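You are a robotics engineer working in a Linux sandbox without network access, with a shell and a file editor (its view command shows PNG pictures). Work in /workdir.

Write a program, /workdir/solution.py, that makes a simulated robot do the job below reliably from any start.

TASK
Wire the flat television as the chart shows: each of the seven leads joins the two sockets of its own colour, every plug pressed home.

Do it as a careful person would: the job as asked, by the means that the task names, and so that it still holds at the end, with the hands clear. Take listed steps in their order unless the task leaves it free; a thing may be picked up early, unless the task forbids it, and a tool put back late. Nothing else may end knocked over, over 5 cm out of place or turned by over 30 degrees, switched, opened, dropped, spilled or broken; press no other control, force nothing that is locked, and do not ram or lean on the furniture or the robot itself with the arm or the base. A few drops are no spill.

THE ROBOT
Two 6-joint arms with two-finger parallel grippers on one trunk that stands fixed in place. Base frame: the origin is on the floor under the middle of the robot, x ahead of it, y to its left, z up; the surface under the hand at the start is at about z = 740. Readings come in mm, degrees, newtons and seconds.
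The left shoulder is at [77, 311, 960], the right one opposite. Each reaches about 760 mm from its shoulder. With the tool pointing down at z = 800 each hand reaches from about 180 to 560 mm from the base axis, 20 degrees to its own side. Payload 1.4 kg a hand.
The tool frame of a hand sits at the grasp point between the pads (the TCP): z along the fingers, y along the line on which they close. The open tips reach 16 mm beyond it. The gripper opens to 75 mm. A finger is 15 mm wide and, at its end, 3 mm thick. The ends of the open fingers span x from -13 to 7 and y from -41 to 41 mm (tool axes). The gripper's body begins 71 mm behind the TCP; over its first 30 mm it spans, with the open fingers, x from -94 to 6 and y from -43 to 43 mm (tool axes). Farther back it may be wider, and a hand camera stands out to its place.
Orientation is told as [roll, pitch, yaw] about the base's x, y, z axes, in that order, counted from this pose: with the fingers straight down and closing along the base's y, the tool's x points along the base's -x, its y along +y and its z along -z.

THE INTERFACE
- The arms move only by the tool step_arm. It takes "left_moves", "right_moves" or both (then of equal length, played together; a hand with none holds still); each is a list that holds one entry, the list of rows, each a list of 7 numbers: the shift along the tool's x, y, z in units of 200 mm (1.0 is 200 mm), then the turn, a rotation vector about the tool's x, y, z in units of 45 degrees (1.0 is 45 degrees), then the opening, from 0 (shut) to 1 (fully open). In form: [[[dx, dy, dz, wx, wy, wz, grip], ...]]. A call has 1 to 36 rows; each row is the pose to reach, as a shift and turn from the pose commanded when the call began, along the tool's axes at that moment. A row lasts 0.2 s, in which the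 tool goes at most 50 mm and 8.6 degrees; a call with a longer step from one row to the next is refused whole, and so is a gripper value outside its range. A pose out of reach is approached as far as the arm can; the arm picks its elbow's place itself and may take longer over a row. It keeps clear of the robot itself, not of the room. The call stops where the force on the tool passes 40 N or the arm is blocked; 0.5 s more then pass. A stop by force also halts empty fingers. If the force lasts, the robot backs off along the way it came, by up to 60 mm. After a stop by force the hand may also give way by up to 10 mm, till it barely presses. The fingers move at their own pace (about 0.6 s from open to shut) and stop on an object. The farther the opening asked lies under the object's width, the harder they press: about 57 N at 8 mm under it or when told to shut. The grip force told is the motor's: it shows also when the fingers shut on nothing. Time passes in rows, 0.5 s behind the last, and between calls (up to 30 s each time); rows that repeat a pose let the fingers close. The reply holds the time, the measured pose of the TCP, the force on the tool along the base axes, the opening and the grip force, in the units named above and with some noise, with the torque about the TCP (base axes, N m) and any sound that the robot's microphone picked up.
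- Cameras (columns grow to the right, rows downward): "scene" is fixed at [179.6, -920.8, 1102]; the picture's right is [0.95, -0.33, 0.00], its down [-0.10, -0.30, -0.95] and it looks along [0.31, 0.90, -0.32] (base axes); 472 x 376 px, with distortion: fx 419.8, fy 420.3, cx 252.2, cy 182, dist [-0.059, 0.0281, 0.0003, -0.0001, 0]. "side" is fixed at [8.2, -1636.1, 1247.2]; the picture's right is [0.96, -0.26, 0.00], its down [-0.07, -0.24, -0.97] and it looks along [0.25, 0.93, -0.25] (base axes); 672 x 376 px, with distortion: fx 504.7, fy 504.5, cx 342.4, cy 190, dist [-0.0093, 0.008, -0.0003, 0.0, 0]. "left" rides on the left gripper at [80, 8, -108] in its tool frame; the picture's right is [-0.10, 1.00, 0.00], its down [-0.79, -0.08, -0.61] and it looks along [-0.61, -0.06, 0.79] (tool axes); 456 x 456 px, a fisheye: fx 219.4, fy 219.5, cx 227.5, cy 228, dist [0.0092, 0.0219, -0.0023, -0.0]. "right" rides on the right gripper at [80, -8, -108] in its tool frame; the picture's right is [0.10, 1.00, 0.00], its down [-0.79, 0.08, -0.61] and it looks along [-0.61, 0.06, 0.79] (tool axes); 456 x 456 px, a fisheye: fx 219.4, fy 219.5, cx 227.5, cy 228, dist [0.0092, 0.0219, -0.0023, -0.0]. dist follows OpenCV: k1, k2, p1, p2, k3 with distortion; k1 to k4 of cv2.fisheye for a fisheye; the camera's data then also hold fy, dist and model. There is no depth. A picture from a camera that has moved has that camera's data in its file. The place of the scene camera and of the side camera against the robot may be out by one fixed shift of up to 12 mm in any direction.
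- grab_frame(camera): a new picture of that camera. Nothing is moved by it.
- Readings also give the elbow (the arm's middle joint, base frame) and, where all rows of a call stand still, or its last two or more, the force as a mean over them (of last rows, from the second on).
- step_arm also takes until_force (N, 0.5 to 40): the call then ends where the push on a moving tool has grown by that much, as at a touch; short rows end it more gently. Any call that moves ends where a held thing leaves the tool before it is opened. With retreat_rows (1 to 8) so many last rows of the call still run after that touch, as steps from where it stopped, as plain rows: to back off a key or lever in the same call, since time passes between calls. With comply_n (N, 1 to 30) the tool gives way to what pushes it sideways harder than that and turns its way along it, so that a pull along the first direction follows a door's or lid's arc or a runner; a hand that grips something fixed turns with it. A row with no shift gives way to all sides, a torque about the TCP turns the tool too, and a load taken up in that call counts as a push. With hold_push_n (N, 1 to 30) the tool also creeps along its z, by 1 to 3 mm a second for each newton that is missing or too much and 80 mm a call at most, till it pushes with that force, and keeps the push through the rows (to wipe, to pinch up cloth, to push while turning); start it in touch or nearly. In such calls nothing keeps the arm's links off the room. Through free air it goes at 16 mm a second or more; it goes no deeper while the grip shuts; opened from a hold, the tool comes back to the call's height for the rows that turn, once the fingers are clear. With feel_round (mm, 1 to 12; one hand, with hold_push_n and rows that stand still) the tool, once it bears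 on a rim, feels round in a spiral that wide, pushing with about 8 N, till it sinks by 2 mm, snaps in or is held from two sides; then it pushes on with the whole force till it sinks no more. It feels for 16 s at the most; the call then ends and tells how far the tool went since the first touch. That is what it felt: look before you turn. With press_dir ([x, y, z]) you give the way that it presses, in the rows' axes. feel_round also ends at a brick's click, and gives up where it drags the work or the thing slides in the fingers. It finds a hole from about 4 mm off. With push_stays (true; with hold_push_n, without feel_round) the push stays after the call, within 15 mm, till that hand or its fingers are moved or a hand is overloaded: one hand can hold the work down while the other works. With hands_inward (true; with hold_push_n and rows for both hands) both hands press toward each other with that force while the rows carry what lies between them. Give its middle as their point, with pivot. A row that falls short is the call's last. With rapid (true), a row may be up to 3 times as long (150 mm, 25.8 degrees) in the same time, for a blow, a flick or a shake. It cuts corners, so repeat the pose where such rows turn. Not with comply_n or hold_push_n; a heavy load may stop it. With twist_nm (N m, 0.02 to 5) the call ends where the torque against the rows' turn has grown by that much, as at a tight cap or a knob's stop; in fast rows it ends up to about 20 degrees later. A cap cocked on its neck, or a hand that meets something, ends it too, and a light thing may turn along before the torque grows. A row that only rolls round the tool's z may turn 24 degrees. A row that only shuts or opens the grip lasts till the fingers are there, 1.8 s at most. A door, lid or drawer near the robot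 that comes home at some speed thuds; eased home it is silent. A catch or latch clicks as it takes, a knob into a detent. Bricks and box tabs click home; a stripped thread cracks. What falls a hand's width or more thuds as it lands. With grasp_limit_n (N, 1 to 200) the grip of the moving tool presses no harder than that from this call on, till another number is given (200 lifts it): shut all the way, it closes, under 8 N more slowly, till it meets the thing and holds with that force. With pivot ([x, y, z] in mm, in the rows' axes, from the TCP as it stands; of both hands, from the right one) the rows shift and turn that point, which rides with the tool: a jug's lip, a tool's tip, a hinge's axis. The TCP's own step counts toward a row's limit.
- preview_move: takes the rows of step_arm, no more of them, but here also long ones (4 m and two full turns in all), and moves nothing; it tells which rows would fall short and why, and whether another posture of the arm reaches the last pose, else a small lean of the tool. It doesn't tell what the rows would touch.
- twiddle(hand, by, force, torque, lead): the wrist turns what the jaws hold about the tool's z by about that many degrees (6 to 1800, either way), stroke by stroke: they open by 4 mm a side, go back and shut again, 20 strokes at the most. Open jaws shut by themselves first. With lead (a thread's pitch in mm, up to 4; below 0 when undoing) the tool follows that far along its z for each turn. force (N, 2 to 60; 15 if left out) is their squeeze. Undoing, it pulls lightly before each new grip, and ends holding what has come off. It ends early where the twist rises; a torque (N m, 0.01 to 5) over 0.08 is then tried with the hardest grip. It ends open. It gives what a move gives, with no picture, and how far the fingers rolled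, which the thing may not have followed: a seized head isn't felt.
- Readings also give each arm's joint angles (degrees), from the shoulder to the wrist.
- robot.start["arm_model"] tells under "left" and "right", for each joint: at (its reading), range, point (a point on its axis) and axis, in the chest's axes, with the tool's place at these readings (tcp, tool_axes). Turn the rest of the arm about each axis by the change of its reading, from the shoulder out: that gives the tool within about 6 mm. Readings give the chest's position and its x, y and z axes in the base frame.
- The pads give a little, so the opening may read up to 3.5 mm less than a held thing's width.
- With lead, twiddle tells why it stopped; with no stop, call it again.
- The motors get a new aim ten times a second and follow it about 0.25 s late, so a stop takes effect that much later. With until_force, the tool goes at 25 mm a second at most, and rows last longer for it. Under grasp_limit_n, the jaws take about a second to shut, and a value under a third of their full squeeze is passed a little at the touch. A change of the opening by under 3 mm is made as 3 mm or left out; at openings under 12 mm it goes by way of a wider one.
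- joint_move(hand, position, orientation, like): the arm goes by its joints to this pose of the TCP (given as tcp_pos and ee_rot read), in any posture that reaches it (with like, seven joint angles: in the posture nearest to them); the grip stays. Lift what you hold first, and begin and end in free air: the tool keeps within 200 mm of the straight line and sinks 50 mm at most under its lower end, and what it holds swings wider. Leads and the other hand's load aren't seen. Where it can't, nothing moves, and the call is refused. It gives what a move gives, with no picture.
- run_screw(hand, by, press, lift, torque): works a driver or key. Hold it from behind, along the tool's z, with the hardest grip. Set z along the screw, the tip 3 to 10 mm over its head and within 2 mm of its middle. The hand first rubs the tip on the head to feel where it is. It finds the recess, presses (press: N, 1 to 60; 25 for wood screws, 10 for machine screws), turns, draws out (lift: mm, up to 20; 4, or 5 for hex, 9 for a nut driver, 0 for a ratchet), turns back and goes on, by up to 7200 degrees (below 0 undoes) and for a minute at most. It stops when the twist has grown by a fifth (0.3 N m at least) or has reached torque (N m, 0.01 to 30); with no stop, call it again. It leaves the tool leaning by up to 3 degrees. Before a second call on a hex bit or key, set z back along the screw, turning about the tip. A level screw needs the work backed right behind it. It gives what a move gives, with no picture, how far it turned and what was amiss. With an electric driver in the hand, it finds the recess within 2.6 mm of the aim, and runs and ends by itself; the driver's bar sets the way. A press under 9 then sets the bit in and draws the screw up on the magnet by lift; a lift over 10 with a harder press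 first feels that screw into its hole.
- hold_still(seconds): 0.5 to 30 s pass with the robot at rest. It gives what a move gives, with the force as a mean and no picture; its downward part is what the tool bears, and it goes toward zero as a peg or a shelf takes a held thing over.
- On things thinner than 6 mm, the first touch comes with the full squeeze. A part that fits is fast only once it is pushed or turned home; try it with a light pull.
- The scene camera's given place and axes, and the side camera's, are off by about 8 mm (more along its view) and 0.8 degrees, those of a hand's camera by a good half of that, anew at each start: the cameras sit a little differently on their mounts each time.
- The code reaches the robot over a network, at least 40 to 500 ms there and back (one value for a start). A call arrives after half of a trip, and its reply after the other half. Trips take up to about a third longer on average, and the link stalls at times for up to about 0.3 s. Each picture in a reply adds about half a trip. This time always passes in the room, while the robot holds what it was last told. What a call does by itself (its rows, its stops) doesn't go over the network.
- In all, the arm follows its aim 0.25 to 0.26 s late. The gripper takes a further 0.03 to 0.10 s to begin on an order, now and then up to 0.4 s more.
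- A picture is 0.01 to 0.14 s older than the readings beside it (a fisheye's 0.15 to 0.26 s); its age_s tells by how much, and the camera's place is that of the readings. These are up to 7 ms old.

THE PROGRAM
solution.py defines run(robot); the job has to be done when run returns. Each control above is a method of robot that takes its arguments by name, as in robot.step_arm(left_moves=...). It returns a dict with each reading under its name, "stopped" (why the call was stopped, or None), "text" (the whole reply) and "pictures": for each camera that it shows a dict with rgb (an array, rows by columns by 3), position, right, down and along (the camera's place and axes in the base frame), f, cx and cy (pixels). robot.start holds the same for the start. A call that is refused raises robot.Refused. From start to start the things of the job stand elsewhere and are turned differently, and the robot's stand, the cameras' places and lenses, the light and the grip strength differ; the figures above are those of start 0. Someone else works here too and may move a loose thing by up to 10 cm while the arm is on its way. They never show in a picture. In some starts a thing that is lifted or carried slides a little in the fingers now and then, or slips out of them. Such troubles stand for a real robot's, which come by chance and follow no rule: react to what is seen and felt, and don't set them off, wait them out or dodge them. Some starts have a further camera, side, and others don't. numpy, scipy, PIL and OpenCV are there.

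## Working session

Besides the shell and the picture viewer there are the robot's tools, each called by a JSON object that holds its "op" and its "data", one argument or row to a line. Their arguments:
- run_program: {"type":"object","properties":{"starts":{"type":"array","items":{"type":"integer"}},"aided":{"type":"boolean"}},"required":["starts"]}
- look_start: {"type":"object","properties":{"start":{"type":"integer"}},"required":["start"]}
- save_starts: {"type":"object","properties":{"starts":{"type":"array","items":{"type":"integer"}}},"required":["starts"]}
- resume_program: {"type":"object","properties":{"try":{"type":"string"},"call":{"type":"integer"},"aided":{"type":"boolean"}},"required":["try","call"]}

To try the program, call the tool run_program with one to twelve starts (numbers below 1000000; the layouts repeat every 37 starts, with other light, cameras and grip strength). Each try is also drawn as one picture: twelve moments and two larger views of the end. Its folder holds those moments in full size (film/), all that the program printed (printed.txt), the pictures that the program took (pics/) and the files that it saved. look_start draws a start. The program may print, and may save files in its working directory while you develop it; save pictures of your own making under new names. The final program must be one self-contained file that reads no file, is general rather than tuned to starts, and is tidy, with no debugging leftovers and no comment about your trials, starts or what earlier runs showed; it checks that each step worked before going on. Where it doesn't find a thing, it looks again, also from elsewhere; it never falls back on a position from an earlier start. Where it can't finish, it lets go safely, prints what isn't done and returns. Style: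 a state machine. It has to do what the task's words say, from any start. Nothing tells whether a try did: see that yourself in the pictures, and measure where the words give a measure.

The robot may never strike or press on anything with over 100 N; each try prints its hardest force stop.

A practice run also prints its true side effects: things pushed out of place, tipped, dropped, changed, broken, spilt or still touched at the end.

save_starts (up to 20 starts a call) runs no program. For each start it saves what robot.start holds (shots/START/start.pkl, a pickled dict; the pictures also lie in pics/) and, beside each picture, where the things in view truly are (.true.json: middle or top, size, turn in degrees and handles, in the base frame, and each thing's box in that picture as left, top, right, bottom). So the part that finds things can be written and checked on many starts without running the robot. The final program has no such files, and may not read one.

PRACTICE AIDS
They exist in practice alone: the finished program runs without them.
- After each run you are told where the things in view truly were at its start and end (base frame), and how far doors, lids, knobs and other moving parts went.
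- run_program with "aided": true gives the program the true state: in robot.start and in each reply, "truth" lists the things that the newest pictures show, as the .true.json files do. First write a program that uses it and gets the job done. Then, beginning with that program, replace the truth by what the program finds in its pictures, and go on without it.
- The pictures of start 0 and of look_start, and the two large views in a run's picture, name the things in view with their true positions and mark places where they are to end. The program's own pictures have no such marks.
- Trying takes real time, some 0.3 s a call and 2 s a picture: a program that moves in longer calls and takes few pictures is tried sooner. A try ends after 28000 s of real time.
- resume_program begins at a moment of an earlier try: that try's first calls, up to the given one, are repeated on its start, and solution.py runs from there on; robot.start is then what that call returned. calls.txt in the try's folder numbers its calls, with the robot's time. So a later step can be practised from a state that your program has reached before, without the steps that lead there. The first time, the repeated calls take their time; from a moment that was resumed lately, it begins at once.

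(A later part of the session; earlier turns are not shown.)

```bash
cd /workdir && cat > dev/endview.py <<'E'
import sys,glob,os,cv2,numpy as np
run=sys.argv[1]; back=int(sys.argv[2]) if len(sys.argv)>2 else 1; ims=[]
for d in sorted(glob.glob(f'/workdir/runs/{run}_*'),key=lambda d:int(d.split('start')[1])):
    fs=sorted(glob.glob(d+'/pics/*.png'),key=lambda f:int(os.path.basename(f).split('_')[0]))
    im=cv2.imread(fs[-back])[10:270,60:400]; im=np.clip(im*(120/np.median(im)),0,255).astype(np.uint8)
    im=cv2.resize(im,None,fx=1.5,fy=1.5,interpolation=cv2.INTER_CUBIC)[::-1,::-1].copy()
    cv2.putText(im,d.split('start')[1],(5,25),0,.9,(255,255,255),2); ims.append(im)
while len(ims)%3: ims.append(0*ims[0])
cv2.imwrite('/workdir/v/a.png',np.vstack([np.hstack(ims[i:i+3]) for i in range(0,len(ims),3)]))
E
python dev/endview.py 041 5; grep -n "\] \* (\|) \* \[" src/*.py | cut -c1-160
```

```text
src/b_see.py:24:    return ((image[i, j, channel] * (1 - b) + image[i, j + 1, channel] * b) * (1 - a)
src/b_see.py:25:            + (image[i + 1, j, channel] * (1 - b) + image[i + 1, j + 1, channel] * b) * a)
src/b_see.py:177:    return (corners + [0, gap / 2, 0]) * [1, side, 1]
src/b_see.py:208:    eye, fingers = put(inv(tool), [view.eye])[0], [(FINGER_TIP + [0, gap / 2, 0]) * [1, side, 1] for side in (1, -1)]
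src/c_plan.py:46:        fingers = (FINGER_BALLS[:, None, :3] + [0, gap / 2, 0]) * [[1, 1, 1], [1, -1, 1]]
src/c_plan.py:202:        return Hold(shift(place(self.plug) * [1, 0, 1]) @ turn(Y, self.tilt) @ turn(Z, 0 if wide else 90))
src/e_cell.py:187:            sight = eye + np.linspace(0, 0.8, 5)[:, None] * (put(tool, [place(hold.plug)]) - eye)
src/e_cell.py:226:        sight = eye + np.linspace(0, 0.8, 7)[:, None] * (place(plug) - eye)
src/f_job.py:199:        self.decoys += [course[0]] * (score < 0.4 or self.in_a_row > 0)
src/f_job.py:215:        over = place(tool) + (course[-1] - course[0]) * [0.55, 0.55, 0] + 285 * Z
```

View /workdir/v/a.png

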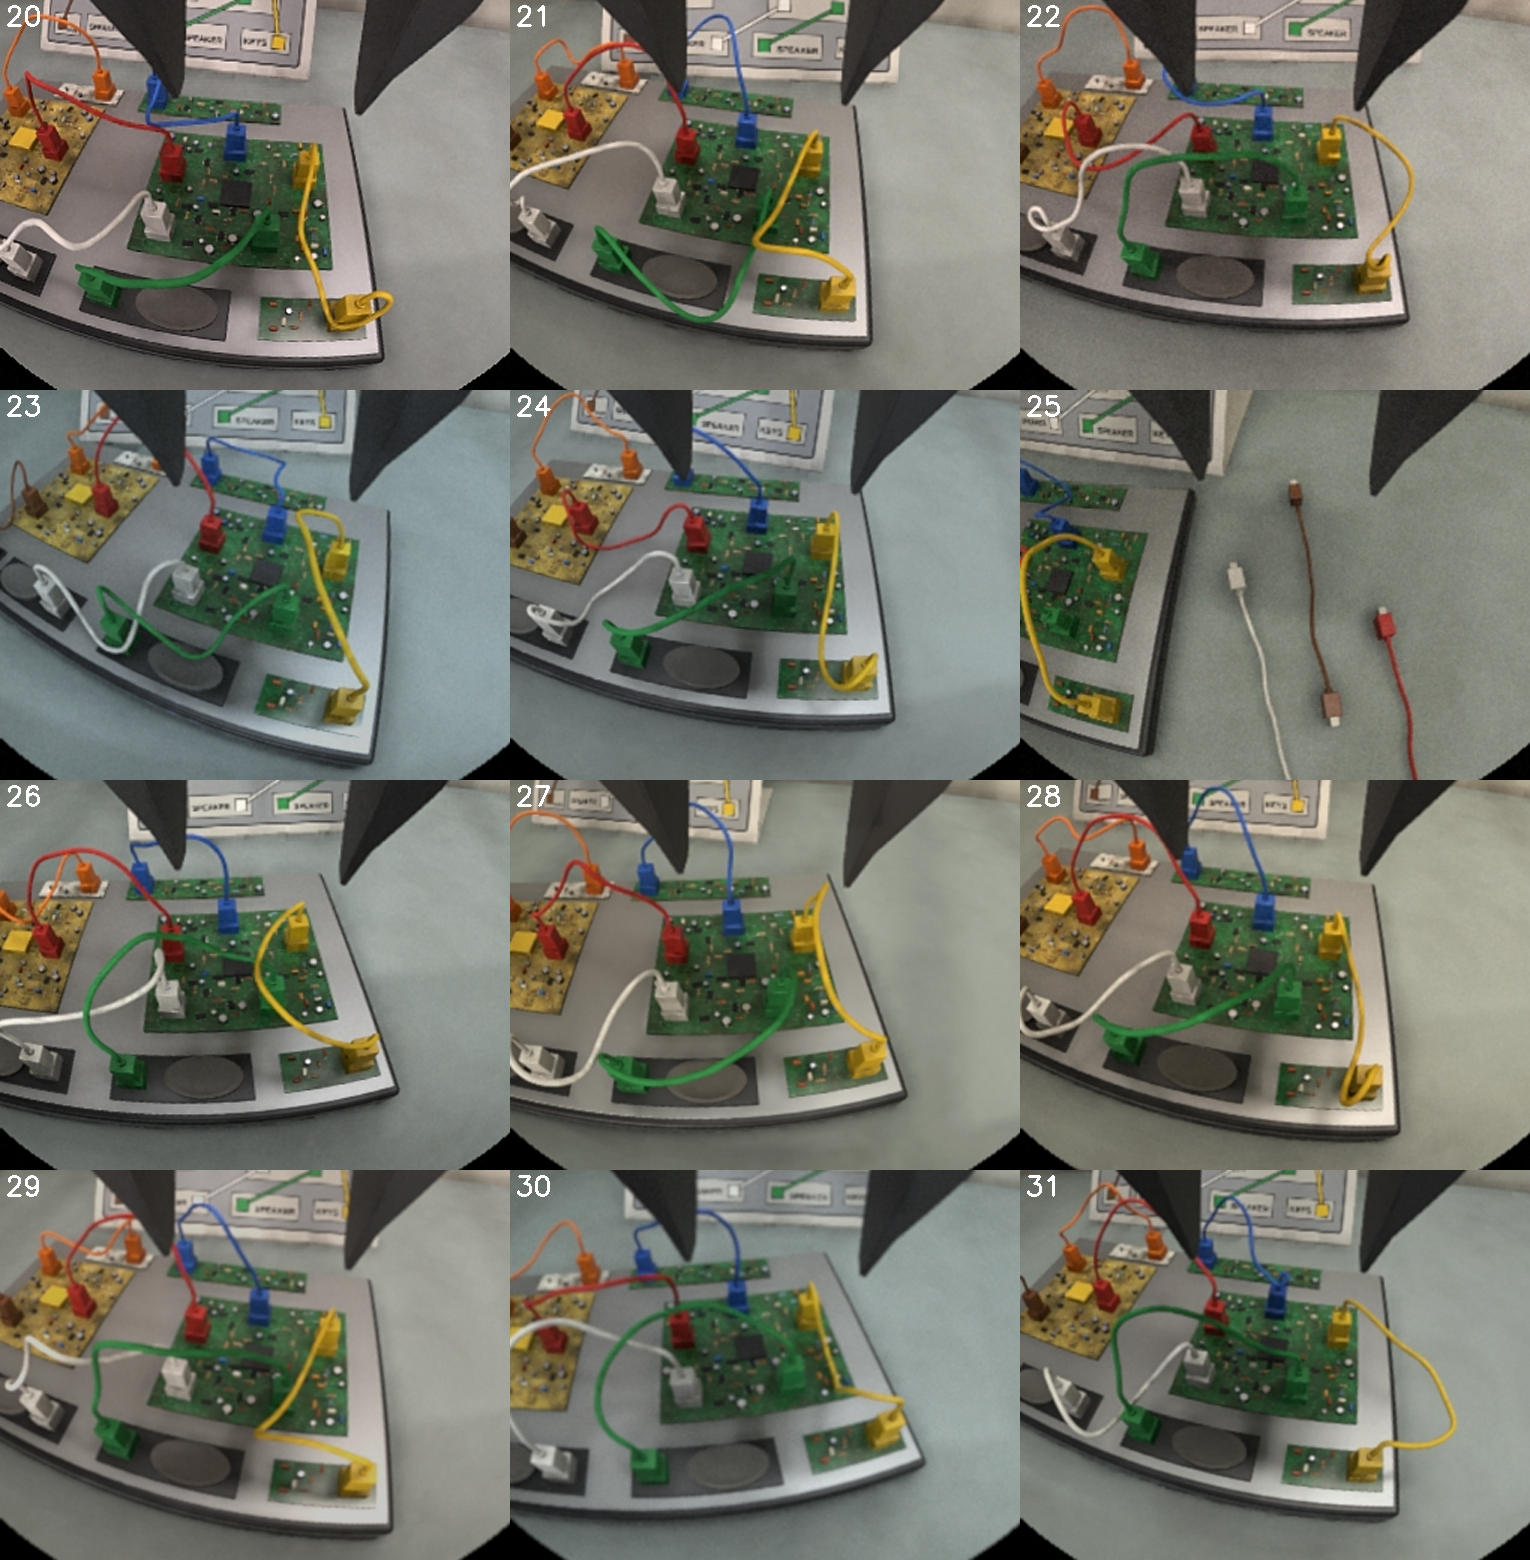

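```bash
cd /workdir && wc -l src/*.py && cat src/f_job.py
```

```text
   148 src/a_base.py
   698 src/b_see.py
   384 src/c_plan.py
   156 src/d_move.py
   281 src/e_cell.py
   676 src/f_job.py
     4 src/z_run.py
  2347 total
# ---------------------------------------------------------------- the job

EMPTY_GAP, CABLE_GAP = 0.25, 4.0
TOUCH_HEIGHT = 1.6
# The views of the television from which an arm is calibrated: yaw, pitch, distance, and how far aside it looks.
SURVEY_VIEWS = ((0, 5, 360, 0), (-45, 20, 270, 0), (15, 0, 250, 70), (-90, 25, 230, -50), (-85, 45, 190, 0))
# The views in which each hand looks over the seated plugs: the point that it looks at, yaw and pitch.
INSPECTION_VIEWS = ((50, 90, 0, 10), (-50, 110, 0, 20), (-50, 110, -60, 10), (50, 70, -60, 25))
# Small turns of a grip that may bring it within the joints' limits.
NUDGES = np.array([*product((0, -2, 2, -4, 4), repeat=3)])
MOST_SETBACKS, SETBACKS_PER_TURN = 24, 8

# Each go at a socket: how far behind and beside the slot's middle the tip lands, and how far the plug leans.
NARROW_LANDINGS = ((5, 2.6, LEAN), (5, 3, LEAN), (1.5, 2.6, LEAN + 3),
                   (8.5, 2.2, LEAN + 3), (5, 3.5, LEAN + 5), (-2, 2.6, LEAN))
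WIDE_LANDINGS = ((5.5, 4, LEAN + 2), (5.5, 4, LEAN + 2), (2, 4, LEAN + 5),
                 (9, 4, LEAN - 2), (6, 4, LEAN + 9), (-1, 4, LEAN))
# Each push on a plug that has entered: the force, and the leans and spins through which the plug is rocked.
PUSHES = ((22, [(0, 0, 0)]), (24, [(0, 0, 5), (0, 0, -5), (0, 0, 0)]), (28, [(-4, 0, 0), (4, 3, 0), (0, -3, 0)]),
          (32, [(0, 0, 8), (0, 0, -8), (0, 0, 0)]), (37, [(0, 0, 0)]))


class Job(Cell):
    """The state machine: each state is a method that does one step, checks it, and returns the next state."""

    def __init__(self, robot):
        super().__init__(robot)
        self.order, self.lies, self.decoys, self.fallen, self.kinked = [], {}, [], set(), set()
        self.hand = self.wanted = self.berth = self.seen_tv = self.failed = None
        self.setbacks, self.grudges, self.in_a_row = Counter(), Counter(), 0
        self.depth = dict.fromkeys(HANDS, 0.0)

    def run(self):
        state = self.survey
        while state:
            try:
                state, done = state(), state
                if done not in (self.decide, self.recover):
                    self.in_a_row = 0
            except (Setback, self.arms.robot.Refused) as setback:
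                print(f"{self.colour or 'start'}, {state.__name__}: {setback}")
                self.setbacks[self.colour] += 1
                self.failed, self.in_a_row = state, self.in_a_row + 1
                state = self.recover if self.setbacks[self.colour] < MOST_SETBACKS + 6 else self.give_up
        missing = [colour for colour in SOCKETS if not self.wired(colour)]
        print(f"Not wired: {', '.join(missing)}." if missing else "All seven leads are wired.")

    def wired(self, colour):
        return {(colour, 0), (colour, 1)} <= self.room.seated

    def plugs_out(self):
        """How many of the seated plugs were heard to come out again."""
        return max(len(self.room.seated) - self.arms.plugs_home, 0)

    # ---- looking round and deciding

    def survey(self):
        """Calibrate cameras and arms on the television, find the leads, and settle their order."""
        arms, room = self.arms, self.room
        for hand in HANDS:
            arms.jump(hand, PARK[hand])
        for hand in HANDS:
            arms.grip(hand, FULL_OPEN)
            for x in (330, 420, 500):
                if arms.calibrate(hand):
                    break
                self.look_at(hand, (x, 480 * SIDE[hand], TABLE_Z), 330)
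        sightings = []
        for hand in HANDS:
            side = SIDE[hand]
            for yaw, pitch, distance, aside in SURVEY_VIEWS:
                known = any(seen[0] == hand for seen in sightings)
                view = self.look_at(hand, put(room.tv, [(0, aside * side, 0)])[0], distance, yaw * side, pitch)
                tv, found = find_tv(view, room.tv, 15 if known else 80)
                if found > 0.6:
                    sightings.append((hand, arms.joints(hand) - arms.offset[hand], inv(view.tool) @ tv))
                    offsets, room.tv = fit_offsets(sightings, tv)
                    arms.correct(offsets)
        if min(sum(seen[0] == hand for seen in sightings) for hand in HANDS) < 3:
            raise Setback("the television was not seen well enough")
        scores = dict.fromkeys(SOCKETS, 0.45)
        for x in (290, 500):
            middle = place(room.tv)[1]
            self.travel({hand: self.viewpoint(hand, (x, middle + 340 * SIDE[hand], TABLE_Z), 360) for hand in HANDS})
            for view in [arms.look(hand) for hand in HANDS]:
                for colour in (colour for colour in SOCKETS if scores[colour] < 0.9):
                    path, score = find_lead(view, colour, room.on_table)
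                    if score > scores[colour]:
                        scores[colour], self.lies[colour] = score, path.mean(0)
        self.order = plan_order(room)
        return self.decide

    def nearer(self, point):
        return "left" if point[1] > place(self.room.tv)[1] else "right"

    def decide(self):
        """Choose the lead, the way to wire it and the next step, from what is seated and what is held."""
        if not self.holds:
            waiting = self.waiting()
            if self.plugs_out() or not waiting:
                self.colour = None
                return self.inspect
            colour = min(waiting, key=lambda colour: self.setbacks[colour] // SETBACKS_PER_TURN)
            self.colour, self.in_a_row = colour, self.in_a_row * (colour == self.colour)
        ways = self.ways()
        if not self.holds:
            self.berth = ways[0][1]
            return self.unplug if self.anchors() else self.fetch
        cost, self.berth, take = self.best_way(self.holds, ways)
        if cost > ways[0][0] + 5:
            return self.lay_down
        if not take:
            return self.seat
        self.hand, self.wanted, hanging = take
        return self.take_hanging if hanging else self.take_over

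    def waiting(self):
        return [colour for colour in self.order if not self.wired(colour) and self.setbacks[colour] < MOST_SETBACKS]

    def ways(self):
        """The ways to wire the lead at hand, from the cheapest on; berths at which something went wrong cost more."""
        return sorted(((cost + self.grudges[first.name] + self.grudges[second.name], first, second)
                       for cost, first, second in wirings(self.room, self.colour)), key=lambda way: way[0])[:40]

    def best_way(self, holds, ways):
        """From these holds on: the least cost, the berth that is next to serve, and the take that comes before that."""
        choices = []
        for cost, *berths in ways:
            berths = [berth for berth in berths if berth.key not in self.room.seated]
            goals = tuple((berth.hand, berth.hold) for berth in berths)
            effort, take = route(tuple(map(holds.get, HANDS)), goals, self.colour in self.kinked)
            choices.append((cost + effort, berths[0], take))
        return min(choices, key=lambda choice: choice[0])

    # ---- fetching a lead

    def locate(self):
        """Find the lead at hand; returns a view of it, its courses from each plug on, and the ground under it."""
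        room, colour, fallen, best = self.room, self.colour, self.colour in self.fallen, (0.0,)
        beside = [flat_ground(np.array([x, place(room.tv)[1] + side * y, 0]))
                  for y in (300, 480) for x in (290, 500) for side in (1, -1)]
        spots = [*beside, *put(room.tv, [(0, 90, 0), (0, -90, 0)])]
        if colour in self.lies:
            spots = sorted([self.lies[colour] - 30 * X, *spots], key=lambda spot: norm(spot - self.lies[colour]))
        if not fallen:
            spots.sort(key=lambda spot: room.off_tv(spot) < -20)
        alike = [place(room.socket(name, index))
                 for name, index in product(SOCKETS, (0, 1)) if HUES.get(name) == HUES.get(colour)]

        def anywhere(points):
            """The sockets look like plugs of their colour, and the television's pale margin like a white lead."""
            free, off = norm(points[..., None, :] - alike).min(-1) > 17, room.off_tv(points)
            return free & (room.on_table(points) | (off < 40)) & ((colour != "white") | (np.abs(off + 11) > 14))

        for count, spot in enumerate(spots):
            hand, places = self.nearer(spot), [(room.on_table, flat_ground)]
            if room.off_tv(spot) < (60 if fallen else -20):
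                places.append((anywhere, room.ground))
            self.arms.opening[hand] = FULL_OPEN
            view = self.look_at(hand, room.ground(spot), 320)
            for allowed, ground in places:
                path, score = find_lead(view, colour, allowed, ground, True, self.decoys)
                if score > best[0]:
                    best = score, view, [path, path[::-1]], ground
            if fallen and best[0] < 0.5:
                # A lead that has curled up can only be followed for a stretch.
                path, score = find_lead(view, colour, room.on_table, flat_ground, False, self.decoys)
                if score / 2 > best[0]:
                    best = score / 2, view, [path], flat_ground
            if best[0] > max(0.74 - 0.04 * count, 0.5):
                break
        if best[0] < (0.25 if fallen else 0.35):
            self.decoys.clear()
            raise Setback("the lead was not found")
        self.lies[colour] = best[2][0].mean(0)
        return best[1:]

    def fetch(self):
        """Pick the lead up by one of its plugs."""
        arms, ways = self.arms, self.ways()

        @cache
        def effort(hand, hold):
            return self.best_way({hand: hold}, ways)[0] - ways[0][0] + 0.1 * self.in_a_row * RANDOM.normal()

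        view, courses, ground = self.locate()
        picks = [(*self.plan_pick(hand, view, lying_plug(path), False, effort), hand, path)
                 for path in courses for hand in HANDS]
        cost, tool, _, hand, course = min(picks, key=lambda pick: pick[0])
        if cost > 8:
            self.decoys += [path[0] for path in courses]
            raise Setback("the lead lies out of reach")
        arms.opening[hand] = PICK_GAP
        self.travel({hand: shift(0, 0, 40) @ tool @ shift(0, 0, -35), OTHER[hand]: PARK[OTHER[hand]]})
        arms.glide(hand, tool @ shift(0, 0, -45))
        view = arms.look(hand)
        path, score = find_lead(view, self.colour, lambda points: norm(points - course[0]) < 28, ground, False)
        plug, fit = (None, 0) if path is None else find_lying_plug(view, self.colour, path)
        self.decoys += [course[0]] * (score < 0.4 or self.in_a_row > 0)
        if score < 0.4 and fit < 0.5:
            raise Setback("the lead is no longer there")
        plug = plug if fit > 0.4 else lying_plug(path)
        height = lying_plug(path)[2, 3] + 9 * ramp(abs(plug[2, 2]), 0.2, 1)
        plug = at_height(view, plug, height)

        def see(plug, _):
            view = arms.look(hand)
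            seen = self.spot(view, plug, (5, 5, 4, 2, 2, 4))
            return None if seen is None else at_height(view, seen, height)

        _, tool, self.wanted = self.plan_pick(hand, view, plug, abs(plug[2, 0]) > 1.13 * abs(plug[2, 1]), effort)
        self.take(hand, plug, tool, see)
        arms.glide(hand, shift(0, 0, 30) @ arms.tool(hand), step=12)
        self.decoys = []
        over = place(tool) + (course[-1] - course[0]) * [0.55, 0.55, 0] + 285 * Z

        def rate(x):
            lifted = shift(over + x[:, :3]) @ attitude(heading(-tool[:3, 0]), x[:, 3])
            return self.room.strain(Posture.at(hand, lifted, 13)) + np.square(x / [200, 200, 60, 150]).sum(-1), lifted

        self.travel({hand: best_of(rate, [np.zeros(4)], np.array([50, 50, 15, 20.0]), 100)[1]}, load=False)
        self.check_grasp(hand)
        return self.decide

    # ---- taking a plug

    def spot(self, view, plug, *spreads, plane=None):
        """The plug's pose in a picture, or None; it is sought more widely till it fits well.

        One picture hardly shows how its axis tilts toward the camera; that is settled by the plane in which a picture
        from another side showed the axis.
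        """
        best, score = None, 0.4
        for spread in spreads:
            if score < 0.62:
                best, score = max((best, score), find_plug(view, self.colour, plug, spread), key=lambda fit: fit[1])
        if best is None:
            return None
        axis, line = best[:3, 2], np.cross(axis_plane(view, best), 0 * Z if plane is None else plane)
        if norm(line) > 0.4:
            tilt = turn(np.cross(axis, unit(line) * np.sign(line @ axis)), np.degrees(1))
            return frame((tilt @ best)[:3, :3], place(best))
        return best

    def take(self, hand, plug, goal, see, hanging=False):
        """Steer the open fingers to the wanted grip, and shut them; see(plug, back) looks for the plug on the way."""
        arms, wanted, target, unseen = self.arms, self.wanted, place(plug), 0
        for back in (26, 12, 0, 0, 0, 0):
            better = self.plan_grip(hand, wanted, plug)[1] if hanging and back else goal
            if norm(untwist(inv(goal) @ better)[3:]) < 30:
                goal = better
            if back or norm(place(plug) - target) < 9:
                target = place(plug)
            elif hanging:
                # The gripper's body has met the cable; laid flatter, it stands back from it.
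                goal = goal @ turn(Y, -3)
            goals = frame((turn(NUDGES) @ goal)[:, :3, :3], target) @ shift(-place(wanted.plug))
            goal = goals[np.argmin(lack(inverse(hand, goals)[1], 4) + np.square(NUDGES / 15).sum(-1))]
            if inverse(hand, goal)[1] < 2:
                raise Setback("the plug is out of reach")
            arms.close_in(hand, goal @ shift(0, 0, -back), arms.run_up(hand, goal, goal @ shift(0, 0, -16)))
            seen = see(plug, back)
            plug, unseen = (plug, unseen + 1) if seen is None else (seen, unseen)
            miss = norm(place(inv(arms.tool(hand)) @ plug - wanted.plug) / [2, 3, 2.5])
            if not back and miss < 1.2:
                break
        if miss > 3.5 or unseen > 2 and hanging:
            raise Setback("the fingers do not get round the plug")
        hold = Hold(inv(arms.tool(hand)) @ plug)
        arms.grip(hand, 0)
        if not (self.holds or wanted.fills(arms.gap(hand))):
            wanted = Hold.usual(not wanted.wide, round(wanted.tilt))
        if not wanted.fills(arms.gap(hand)):
            self.let_go(hand, TAKE_GAP if hanging else PICK_GAP)
            raise Setback("the plug is not well between the fingers")
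        self.holds[hand] = hold.squared(wanted.wide)

    def measure_grasp(self, hand, view, doubt):
        """Find how the plug sits in the fingers; returns whether it was made out.

        Its distance from the camera and its tilt show poorly, so they only change as far as they are in doubt.
< truncated lines 291-400 >
....look(hand), arms.look(giver)
            held = views[1].tool @ self.holds[giver].plug
            skew, fit = find_hands(views, place(plug - held), slack)
            return shift(skew) @ held if fit > 0.9 else None

        plug = see(held, 55)
        self.take(hand, held if plug is None else plug, grip, see)
        self.let_go(giver, PICK_GAP)
        self.check_grasp(hand)
        return self.check_take()

    def check_take(self):
        if self.hand not in self.holds or not self.holds[self.hand].suits(self.wanted):
            raise Setback("the plug sits badly in the fingers")
        return self.decide

    # ---- seating a plug

    def track(self, hand):
        """Take a picture close to the television, and find the television in it anew."""
        view = self.arms.look(hand)
        tv, found = view.fit(TV_SHARP.outline, self.seen_tv, self.seen_tv, [10, 10, 10, 3, 3, 3], (6, 4, 3, 2, 2, 1.5))
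        if found < 0.5:
            tv, found = max((tv, found), track_tv(view, self.room.tv, 5, 1.2), key=lambda fit: fit[1])
        if found < 0.42:
            moved, score = find_tv(view, self.room.tv, 80)
            x, y, *_, yaw = untwist(inv(self.room.tv) @ moved)
            if score > 0.6 and np.hypot(x, y) + 3 * abs(yaw) > 12:
                self.room.tv = self.room.tv @ shift(x, y, 0) @ turn(Z, yaw)
                raise Setback("the television has been moved")
        if found < 0.35:
            raise Setback("the sockets cannot be made out")
        self.seen_tv = tv
        return view

    def sight(self):
        """Look at the held plug and its socket; returns the tip's place at the mouth, and the line of sight to it."""
        berth, hand = self.berth, self.berth.hand
        view = self.track(hand)
        if not (self.measure_grasp(hand, view, 0.05) and self.holds[hand].suits(berth.hold, 3)):
            raise Setback("the plug has shifted in the fingers")
        tip = put(view.tool @ self.holds[hand].plug, [PLUG_TIP * Z])[0]
        self.seen_tv = shift(self.depth[hand] * unit(tip - view.eye)) @ self.seen_tv
        tip, eye = put(inv(berth.mouth(self.seen_tv)), [tip, view.eye])
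        return tip, unit(tip - eye)

    def tool_for(self, tip, lean=0, *turns):
        """The tool's pose for a pose of the plug; one held too flat keeps a lean, so the camera clears the board."""
        hold = self.holds[self.berth.hand]
        lean = max(lean, min(hold.tilt - FLAT_TILT - 4, 6))
        return self.berth.plug(self.seen_tv, np.array(tip, float), lean, *turns) @ inv(hold.plug)

    def bear(self, *stages):
        """Press the tip through stages, each (place at the mouth, leans, force, rows); returns whether it snapped."""
        mouth = self.berth.mouth(self.seen_tv)
        pushes = [(self.tool_for(tip, *leans), put(mouth, [tip])[0], mouth[:3, :3] @ force, rows)
                  for tip, leans, force, rows in stages]
        self.arms.push(self.berth.hand, *pushes)
        return self.arms.snapped

    def land(self, aim, leans):
        """Set the leaning plug's tip down on a point of the socket's mouth; returns whether it got there."""
        hand, tool = self.berth.hand, self.tool_for(aim, *leans)
        away = self.arms.run_up(hand, tool, shift(0, 0, 10) @ tool)
        for count, height in enumerate((9, 7, 7, 7, 7)):
            self.arms.close_in(hand, self.tool_for(aim + height * Z, *leans), away)
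            miss = norm((self.sight()[0] - aim - height * Z) / [3, 2.2, 3])
            if miss < 1 or count > 0 and miss > 8 - 1.3 * count:
                break
        if miss < 2.5:
            self.arms.close_in(hand, self.tool_for(aim, *leans), away)
        return miss < 2.5

    def feel(self, aim, leans):
        """Touch the mouth, which tells how far from the camera the tip truly is; returns whether it has landed well."""
        hand = self.berth.hand
        self.bear((aim, leans, (1, np.sign(leans[1]), -6), 2))
        tip, way = self.sight()
        error = np.clip((tip[2] - TOUCH_HEIGHT) / way[2], -7, 7)
        self.depth[hand] = np.clip(self.depth[hand] + 0.8 * error, -9, 9)
        if abs(error) < 2.5:
            return True
        self.arms.glide(hand, self.tool_for(aim + 16 * Z, *leans), step=10)
        self.sight()
        return self.land(aim, leans)

    def enter(self, aim, leans):
        """Slide the tongue's low corner into a corner of the slot and stand the plug up; returns whether it is in.

        A tongue that the slot has not caught slides on, so that the hand ends far aside, or stays up on the rim.
        """
        across, along = self.berth.cornering(np.sign(leans[1]))
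        halfway, upright = aim * (Y if self.berth.hold.wide else X), np.multiply(along, (0.6, 0.5, 1.3))
        if self.bear((aim, leans, (1, np.sign(leans[1]), -6), 2), (halfway, leans, across, 5),
                     (-1.5 * Z, leans, along, 5), (-1.5 * Z, leans, along, 1), (-3 * Z, (), upright, 7)):
            return True
        hand, mouth = self.berth.hand, self.berth.mouth(self.seen_tv)
        tip = put(inv(mouth) @ self.arms.tool(hand) @ self.holds[hand].plug, [PLUG_TIP * Z])[0]
        caught = norm(tip[:2] / [10, 7]) < 1 and tip[2] < 0
        self.seen_tv = shift(mouth[:3, :2] @ tip[:2] * 0.7 * caught) @ self.seen_tv
        return caught

    def press(self):
        """Push the entered plug ever harder, rocking it, till it snaps, then fully home; returns whether it did."""
        home, thrust = (SEAT_HEIGHT - PLUG_TIP) * Z, self.berth.thrust(self.seen_tv)[1]
        for force, rocking in PUSHES:
            if self.arms.snapped or self.bear(*((home, leans, force * thrust, 4) for leans in rocking)):
                break
        last = [(home, (), min(force + 5, 30) * thrust, 3)] * 2 if self.arms.snapped else []
        return self.bear(*last, (home, (), 4 * thrust, 3), (home, (), thrust, 1))

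    def seat(self):
        """Bring the held plug to its socket and press it home."""
        arms, berth, misses = self.arms, self.berth, 0
        hand, helper, sides = berth.hand, OTHER[berth.hand], berth.sides(self.room)
        self.seen_tv, arms.snapped = self.room.tv, False
        self.travel({hand: self.tool_for(HOVER * Z, LEAN, sides[0]),
                     helper: self.plan_escort(berth, sides) if helper in self.holds else PARK[helper]})
        arms.glide(hand, self.tool_for(35 * Z, LEAN, sides[0]))
        self.sight()
        for count, (back, aside, lean) in enumerate(WIDE_LANDINGS if berth.hold.wide else NARROW_LANDINGS):
            side = sides[-(count % 3 == 2)]
            go = np.array([-back, -aside * np.sign(side), 0.5]), (lean, side)
            landed = self.land(*go)
            if landed and (count % 3 != 1 or self.feel(*go)) and self.enter(*go) and self.press():
                return self.release
            tool = arms.tool(hand)
            arms.glide(hand, tool, shift(0, 0, 12) @ tool, shift(0, 0, 24) @ tool, step=10)
            if not landed:
                misses, sides = misses + 1, sides[::-1]
                self.slacken(sides, misses)
        raise Setback("the plug does not go in")

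    def slacken(self, sides, misses):
        """Something holds the hand back: see whether the cable has wound round a finger, and let it hang slacker."""
        hand, helper = self.berth.hand, OTHER[self.berth.hand]
        self.arms.sag[hand] = SAG.copy()
        for holder, hold in self.holds.items():
            if hold.tilt > 0 and is_wound(self.arms.look(holder), self.colour):
                self.holds[holder] = hold.unfit_to("hang")
        if misses > 1:
            raise Setback("the hand is held back")
        if helper in self.holds:
            self.travel({helper: self.plan_escort(self.berth, sides, slack=50)})

    def release(self):
        """Let go of the plug that has snapped home."""
        self.room.seated.add(self.berth.key)
        self.let_go(self.berth.hand, 26)
        self.rise(self.berth.hand)
        return self.decide

    def rise(self, hand):
        """Lift a hand out from among the cables; where one holds it back, go down again and try from a little aside."""
        arms = self.arms
        low = shift(0, 0, 15) @ arms.tool(hand)
        for aside in (0 * Z, *45 * level(heading(low[:3, 2]) + np.array([0, 90, -90, 180]))):
            foot = shift(aside) @ low
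            top = shift(0, 0, 60) @ foot
            arms.glide(hand, foot, top)
            lag = norm(put(arms.tool(hand), [0 * Z, CAMERA]) - put(top, [0 * Z, CAMERA])).max()
            if lag < 28 or inverse(hand, top)[1] < 0:
                break
            arms.glide(hand, foot, low)

    # ---- setbacks and the end

    def unplug(self):
        """Pull the lead's seated plug out again, as the way to get hold of its loose end."""
        arms, berth = self.arms, self.berth
        hand, self.seen_tv = berth.hand, self.room.tv
        arms.opening[hand] = 32
        tool = berth.seated(self.seen_tv) @ inv(berth.hold.plug)
        self.travel({hand: tool @ shift(0, 0, -55), OTHER[hand]: PARK[OTHER[hand]]})
        away = arms.run_up(hand, tool, tool @ shift(0, 0, -16))
        for back in (28, 10, 0):
            self.track(hand)
            tool = berth.seated(self.seen_tv) @ inv(berth.hold.plug) @ shift(-1, 0, 2)
            arms.close_in(hand, tool @ shift(0, 0, -back), away)
        arms.grip(hand, 0)
        tool = arms.tool(hand)
        for force in (18, 23, 28, 33, 38, 38) if berth.hold.fills(arms.gap(hand)) else ():
            arms.push(hand, (tool, place(tool @ berth.hold.plug), force * Z, 5))
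            if self.plugs_out():
                self.room.seated.discard(berth.key)
                self.holds[hand] = berth.hold
                arms.glide(hand, shift(0, 0, 110) @ tool)
                self.measure_grasp(hand, arms.look(hand), 3.0)
                return self.decide
        arms.glide(hand, tool)
        self.let_go(hand, 32)
        raise Setback("the plug does not come out")

    def lay_down(self):
        """Let go of the lead; unless one end is seated, put it on the table, on the side of the hand that holds it."""
        hand = max(self.holds, key=self.arms.gap)
        if OTHER[hand] in self.holds:
            self.lower(OTHER[hand])
        if self.anchors():
            self.let_go(hand, 26)
            return self.decide
        x, y, _ = place(self.room.tv)
        end, way = np.array([max(x - 50, 300), y + 285 * SIDE[hand], TABLE_Z]), level(35 * SIDE[hand])
        outs = np.array([220, 220, 140, 65, 0])
        outs = outs if self.holds[hand].tilt > 0 else 220 - outs
        course = [shift(end + out * way + up * Z) @ attitude(heading(way), 0.18 * out)
                  for out, up in zip(outs, (270, 210, 140, 70, 25))]
        self.travel({hand: course[0], OTHER[hand]: PARK[OTHER[hand]]})
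        self.arms.glide(hand, *course[1:])
        self.let_go(hand, 26)
        self.lies[self.colour] = end + 80 * way
        self.fallen.add(self.colour)
        return self.decide

    def recover(self):
        """Take stock of what is still held and step back; the longer a step fails, the further back it starts again."""
        arms, failed = self.arms, self.failed
        if not self.order:
            return self.survey if self.in_a_row < 4 else self.finish
        together = len(self.holds) == 2 and norm(place(arms.tool("left") - arms.tool("right"))) < 50
        if failed == self.take_over and together:
            self.let_go(min(HANDS, key=lambda hand: (arms.gap(hand) > CABLE_GAP, hand != self.hand)), PASS_GAP)
        for hand in HANDS:
            tool = arms.tool(hand)
            if hand in self.holds and arms.gap(hand) < EMPTY_GAP:
                del self.holds[hand]
                self.lies[self.colour] = self.room.ground(place(tool))
                self.fallen.add(self.colour)
            if failed == self.seat and arms.snapped and hand == self.berth.hand:
                return self.release
            if hand not in self.holds and arms.opening[hand] < 20:
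                arms.grip(hand, 26)
            if self.room.clearance(place(tool)) < 45:
                self.rise(hand)
            elif hand == self.hand and hand not in self.holds and failed in (self.take_hanging, self.take_over):
                arms.glide(hand, tool @ shift(0, 0, -45))
        self.learn(failed)
        stuck = self.in_a_row >= (6 if self.anchors() else 4) or self.setbacks[self.colour] >= MOST_SETBACKS
        if any(stuck or arms.gap(hand) < CABLE_GAP for hand in self.holds):
            return self.lay_down
        return self.decide

    def learn(self, failed):
        """Note what a failed step tells about the berth, the lead and the holds, so that another way is taken."""
        if failed in (self.take_hanging, self.take_over, self.seat, self.unplug):
            self.grudges[self.berth.name] += 0.25
        if failed == self.take_hanging:
            self.kinked.add(self.colour)
        again = self.in_a_row >= 2
        for hand, hold in self.holds.items():
            if failed == self.seat and (again or "hang" in hold.unfit):
                self.holds[hand] = hold.unfit_to("seat" if hand == self.berth.hand else "hang")
            if failed == self.take_over and again and hand != self.hand and not self.anchors():
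                self.holds[hand] = hold.unfit_to("pass")

    def inspect(self):
        """Look over the seated plugs; those are out that look so, and at least as many as were heard to come out."""
        room, ratings = self.room, {key: [0.8] for key in self.room.seated}
        for hand, (x, y, yaw, pitch) in product(HANDS, INSPECTION_VIEWS):
            self.arms.opening[hand], self.seen_tv = FULL_OPEN, room.tv
            with suppress(Setback):
                self.look_at(hand, put(room.tv, [(x, y * SIDE[hand], 0)])[0], 240, yaw * SIDE[hand], pitch)
                view = self.track(hand)
                for (colour, index), seen in ratings.items():
                    rating = rate_plugged(view, colour, self.seen_tv @ shift(*SOCKETS[colour][index], 0))
                    seen += [] if rating is None else [rating]
        ranked = sorted((np.mean(seen), key) for key, seen in ratings.items())
        room.seated = {key for rating, key in ranked[self.plugs_out():] if rating > 0.1}
        self.setbacks.update(3 * [colour for colour, _ in ratings.keys() - room.seated])
        self.arms.plugs_home = len(room.seated)
        return self.decide if self.waiting() else self.finish

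    def give_up(self):
        """Even putting the lead down keeps failing: open the hands where they are, and stand clear."""
        for hand in HANDS:
            with suppress(Setback, self.arms.robot.Refused):
                self.let_go(hand, 26)
        with suppress(Setback, self.arms.robot.Refused):
            self.finish()
        return None

    def finish(self):
        self.travel(PARK)
        return None
```

```bash
cd /workdir && sed -n 286,402p src/f_job.py
```

```text
        def fit(play):
            tilt = play ** 2 / 3
            spread = (play, 0.5, 2, 0.7, tilt, 0.7) if hold.wide else (0.5, play, 2, tilt, 0.7, 0.7)
            return find_plug(view, self.colour, prior, spread)

        plug, found = fit(doubt)
        if doubt < 1 and (found < 0.3 or norm(place(plug - prior)) > 2):
            slid, better = fit(3.0)
            farther = place(slid - prior) @ unit(place(prior) - view.eye)
            if better > found + 0.04 + np.square(farther / 25):
                plug, found = slid, better
        seen, gap = Hold(inv(view.tool) @ plug, hold.unfit), self.arms.gap(hand)
        if found < 0.25 or hold.fills(gap) and not seen.fills(gap):
            return False
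        self.holds[hand] = seen
        return True

    def check_grasp(self, hand):
        """See whether a plug that was carried is still in the fingers, and how it sits now."""
        if self.arms.gap(hand) < CABLE_GAP:
            raise Setback("the plug has slipped out of the fingers")
        self.measure_grasp(hand, self.arms.look(hand), 0.7)

    def let_go(self, hand, opening):
        """Open a hand and draw it back."""
        self.holds.pop(hand, None)
        if self.arms.opening[hand] != opening:
            self.arms.grip(hand, opening)
        tool = self.arms.tool(hand)
        self.arms.glide(hand, tool @ shift(0, 0, -20), tool @ shift(0, 0, -45), step=15)

    def lower(self, hand, tool=None):
        """Let one hand's end of the lead down till it hangs from the other hand, which goes to this pose."""
        if tool is None:
            tool = self.plan_offer(OTHER[hand], Hold.usual(False, EASY_TILT))[1]
        self.travel({OTHER[hand]: tool, hand: self.plan_lowering(hand, tool)})
        self.let_go(hand, TAKE_GAP)
        self.setbacks[self.colour] += 0.5

    def take_hanging(self):
        """A hand takes the plug that hangs from the other hand, which turns it till it can be gripped."""
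        arms, hand, wanted, seen = self.arms, self.hand, self.wanted, None
        wide = (18, 18, 18, 14, 14, 60), (30, 30, 30, 25, 25, 60), (32, 32, 30, 50, 50, 60)
        close = (8, 8, 6, 8, 8, 25), (16, 16, 14, 18, 18, 60)

        def see(plane, plug, back):
            return self.spot(arms.look(hand), plug, (6, 6, 5, 3, 3, 12 + back / 2), (12, 12, 9, 9, 9, 30), plane=plane)

        for limit in np.arange(0.8, 1.7, 0.1):
            cost, tool, plug, grip = self.plan_offer(OTHER[hand], wanted, seen)
            if cost > 5:
                break
            if hand in self.holds:
                self.lower(hand, tool)
            arms.opening[hand] = TAKE_GAP
            self.travel({OTHER[hand]: tool, hand: self.plan_glance(hand, tool, plug, grip, aside=False)})
            arms.call("hold_still", seconds=1.5)
            view = arms.look(hand)
            seen = self.spot(view, plug, *wide)
            if seen is None:
                self.travel({hand: self.plan_glance(hand, tool, plug, grip)})
                view = arms.look(hand)
                seen = self.spot(view, plug, *wide)
            if seen is None:
                raise Setback("the hanging plug is not to be seen")
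            cost, grip = self.plan_grip(hand, wanted, seen)
            if cost > limit + 0.2:
                continue
            stations = [grip @ shift(0, 0, -45)]
            if abs(axis_plane(view, seen) @ grip[:3, 1]) > 0.75:
                stations.insert(0, self.plan_glance(hand, tool, seen, grip))
            for station in stations:
                plane = axis_plane(view, seen)
                self.travel({hand: station})
                view = arms.look(hand)
                better = self.spot(view, seen, *close, plane=plane)
                seen = seen if better is None else better
            cost, grip = self.plan_grip(hand, wanted, seen)
            if cost < limit and norm(untwist(inv(arms.tool(hand)) @ grip)[3:]) < 35:
                self.take(hand, seen, grip, partial(see, plane), hanging=True)
                if not self.measure_grasp(hand, arms.look(hand), 1.0):
                    self.let_go(hand, TAKE_GAP)
                return self.check_take()
        raise Setback("the hands cannot meet at the hanging plug")

    def take_over(self):
        """A hand takes the plug out of the other hand's fingers."""
        arms, hand, giver = self.arms, self.hand, OTHER[self.hand]
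        if hand in self.holds:
            self.lower(hand)
        cost, tool, grip = self.plan_pass(giver, self.wanted)
        if cost > 5:
            raise Setback("the hands cannot meet at the held plug")
        arms.opening[hand] = PASS_GAP
        self.travel({giver: tool, hand: grip @ shift(0, 0, -55)})
        self.check_grasp(giver)
        held = arms.tool(giver) @ self.holds[giver].plug
        grips = held @ turn(Z, [0, 180]) @ inv(self.wanted.plug)
        grip = grips[np.abs(grips - grip).sum((1, 2)).argmin()]

        def see(plug, back):
            """Hands on the same two faces see the plug; crosswise, a finger hides it, and they look at each other."""
            slack = 3 + back / 20
            if self.wanted.wide == self.holds[giver].wide:
                return self.spot(arms.look(hand), plug, (slack + 1,) * 3 + (2, 2, 3))
            views = arms.look(hand), arms.look(giver)
            held = views[1].tool @ self.holds[giver].plug
            skew, fit = find_hands(views, place(plug - held), slack)
            return shift(skew) @ held if fit > 0.9 else None

        plug = see(held, 55)
        self.take(hand, held if plug is None else plug, grip, see)
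        self.let_go(giver, PICK_GAP)
        self.check_grasp(hand)
        return self.check_take()

    def check_take(self):
```

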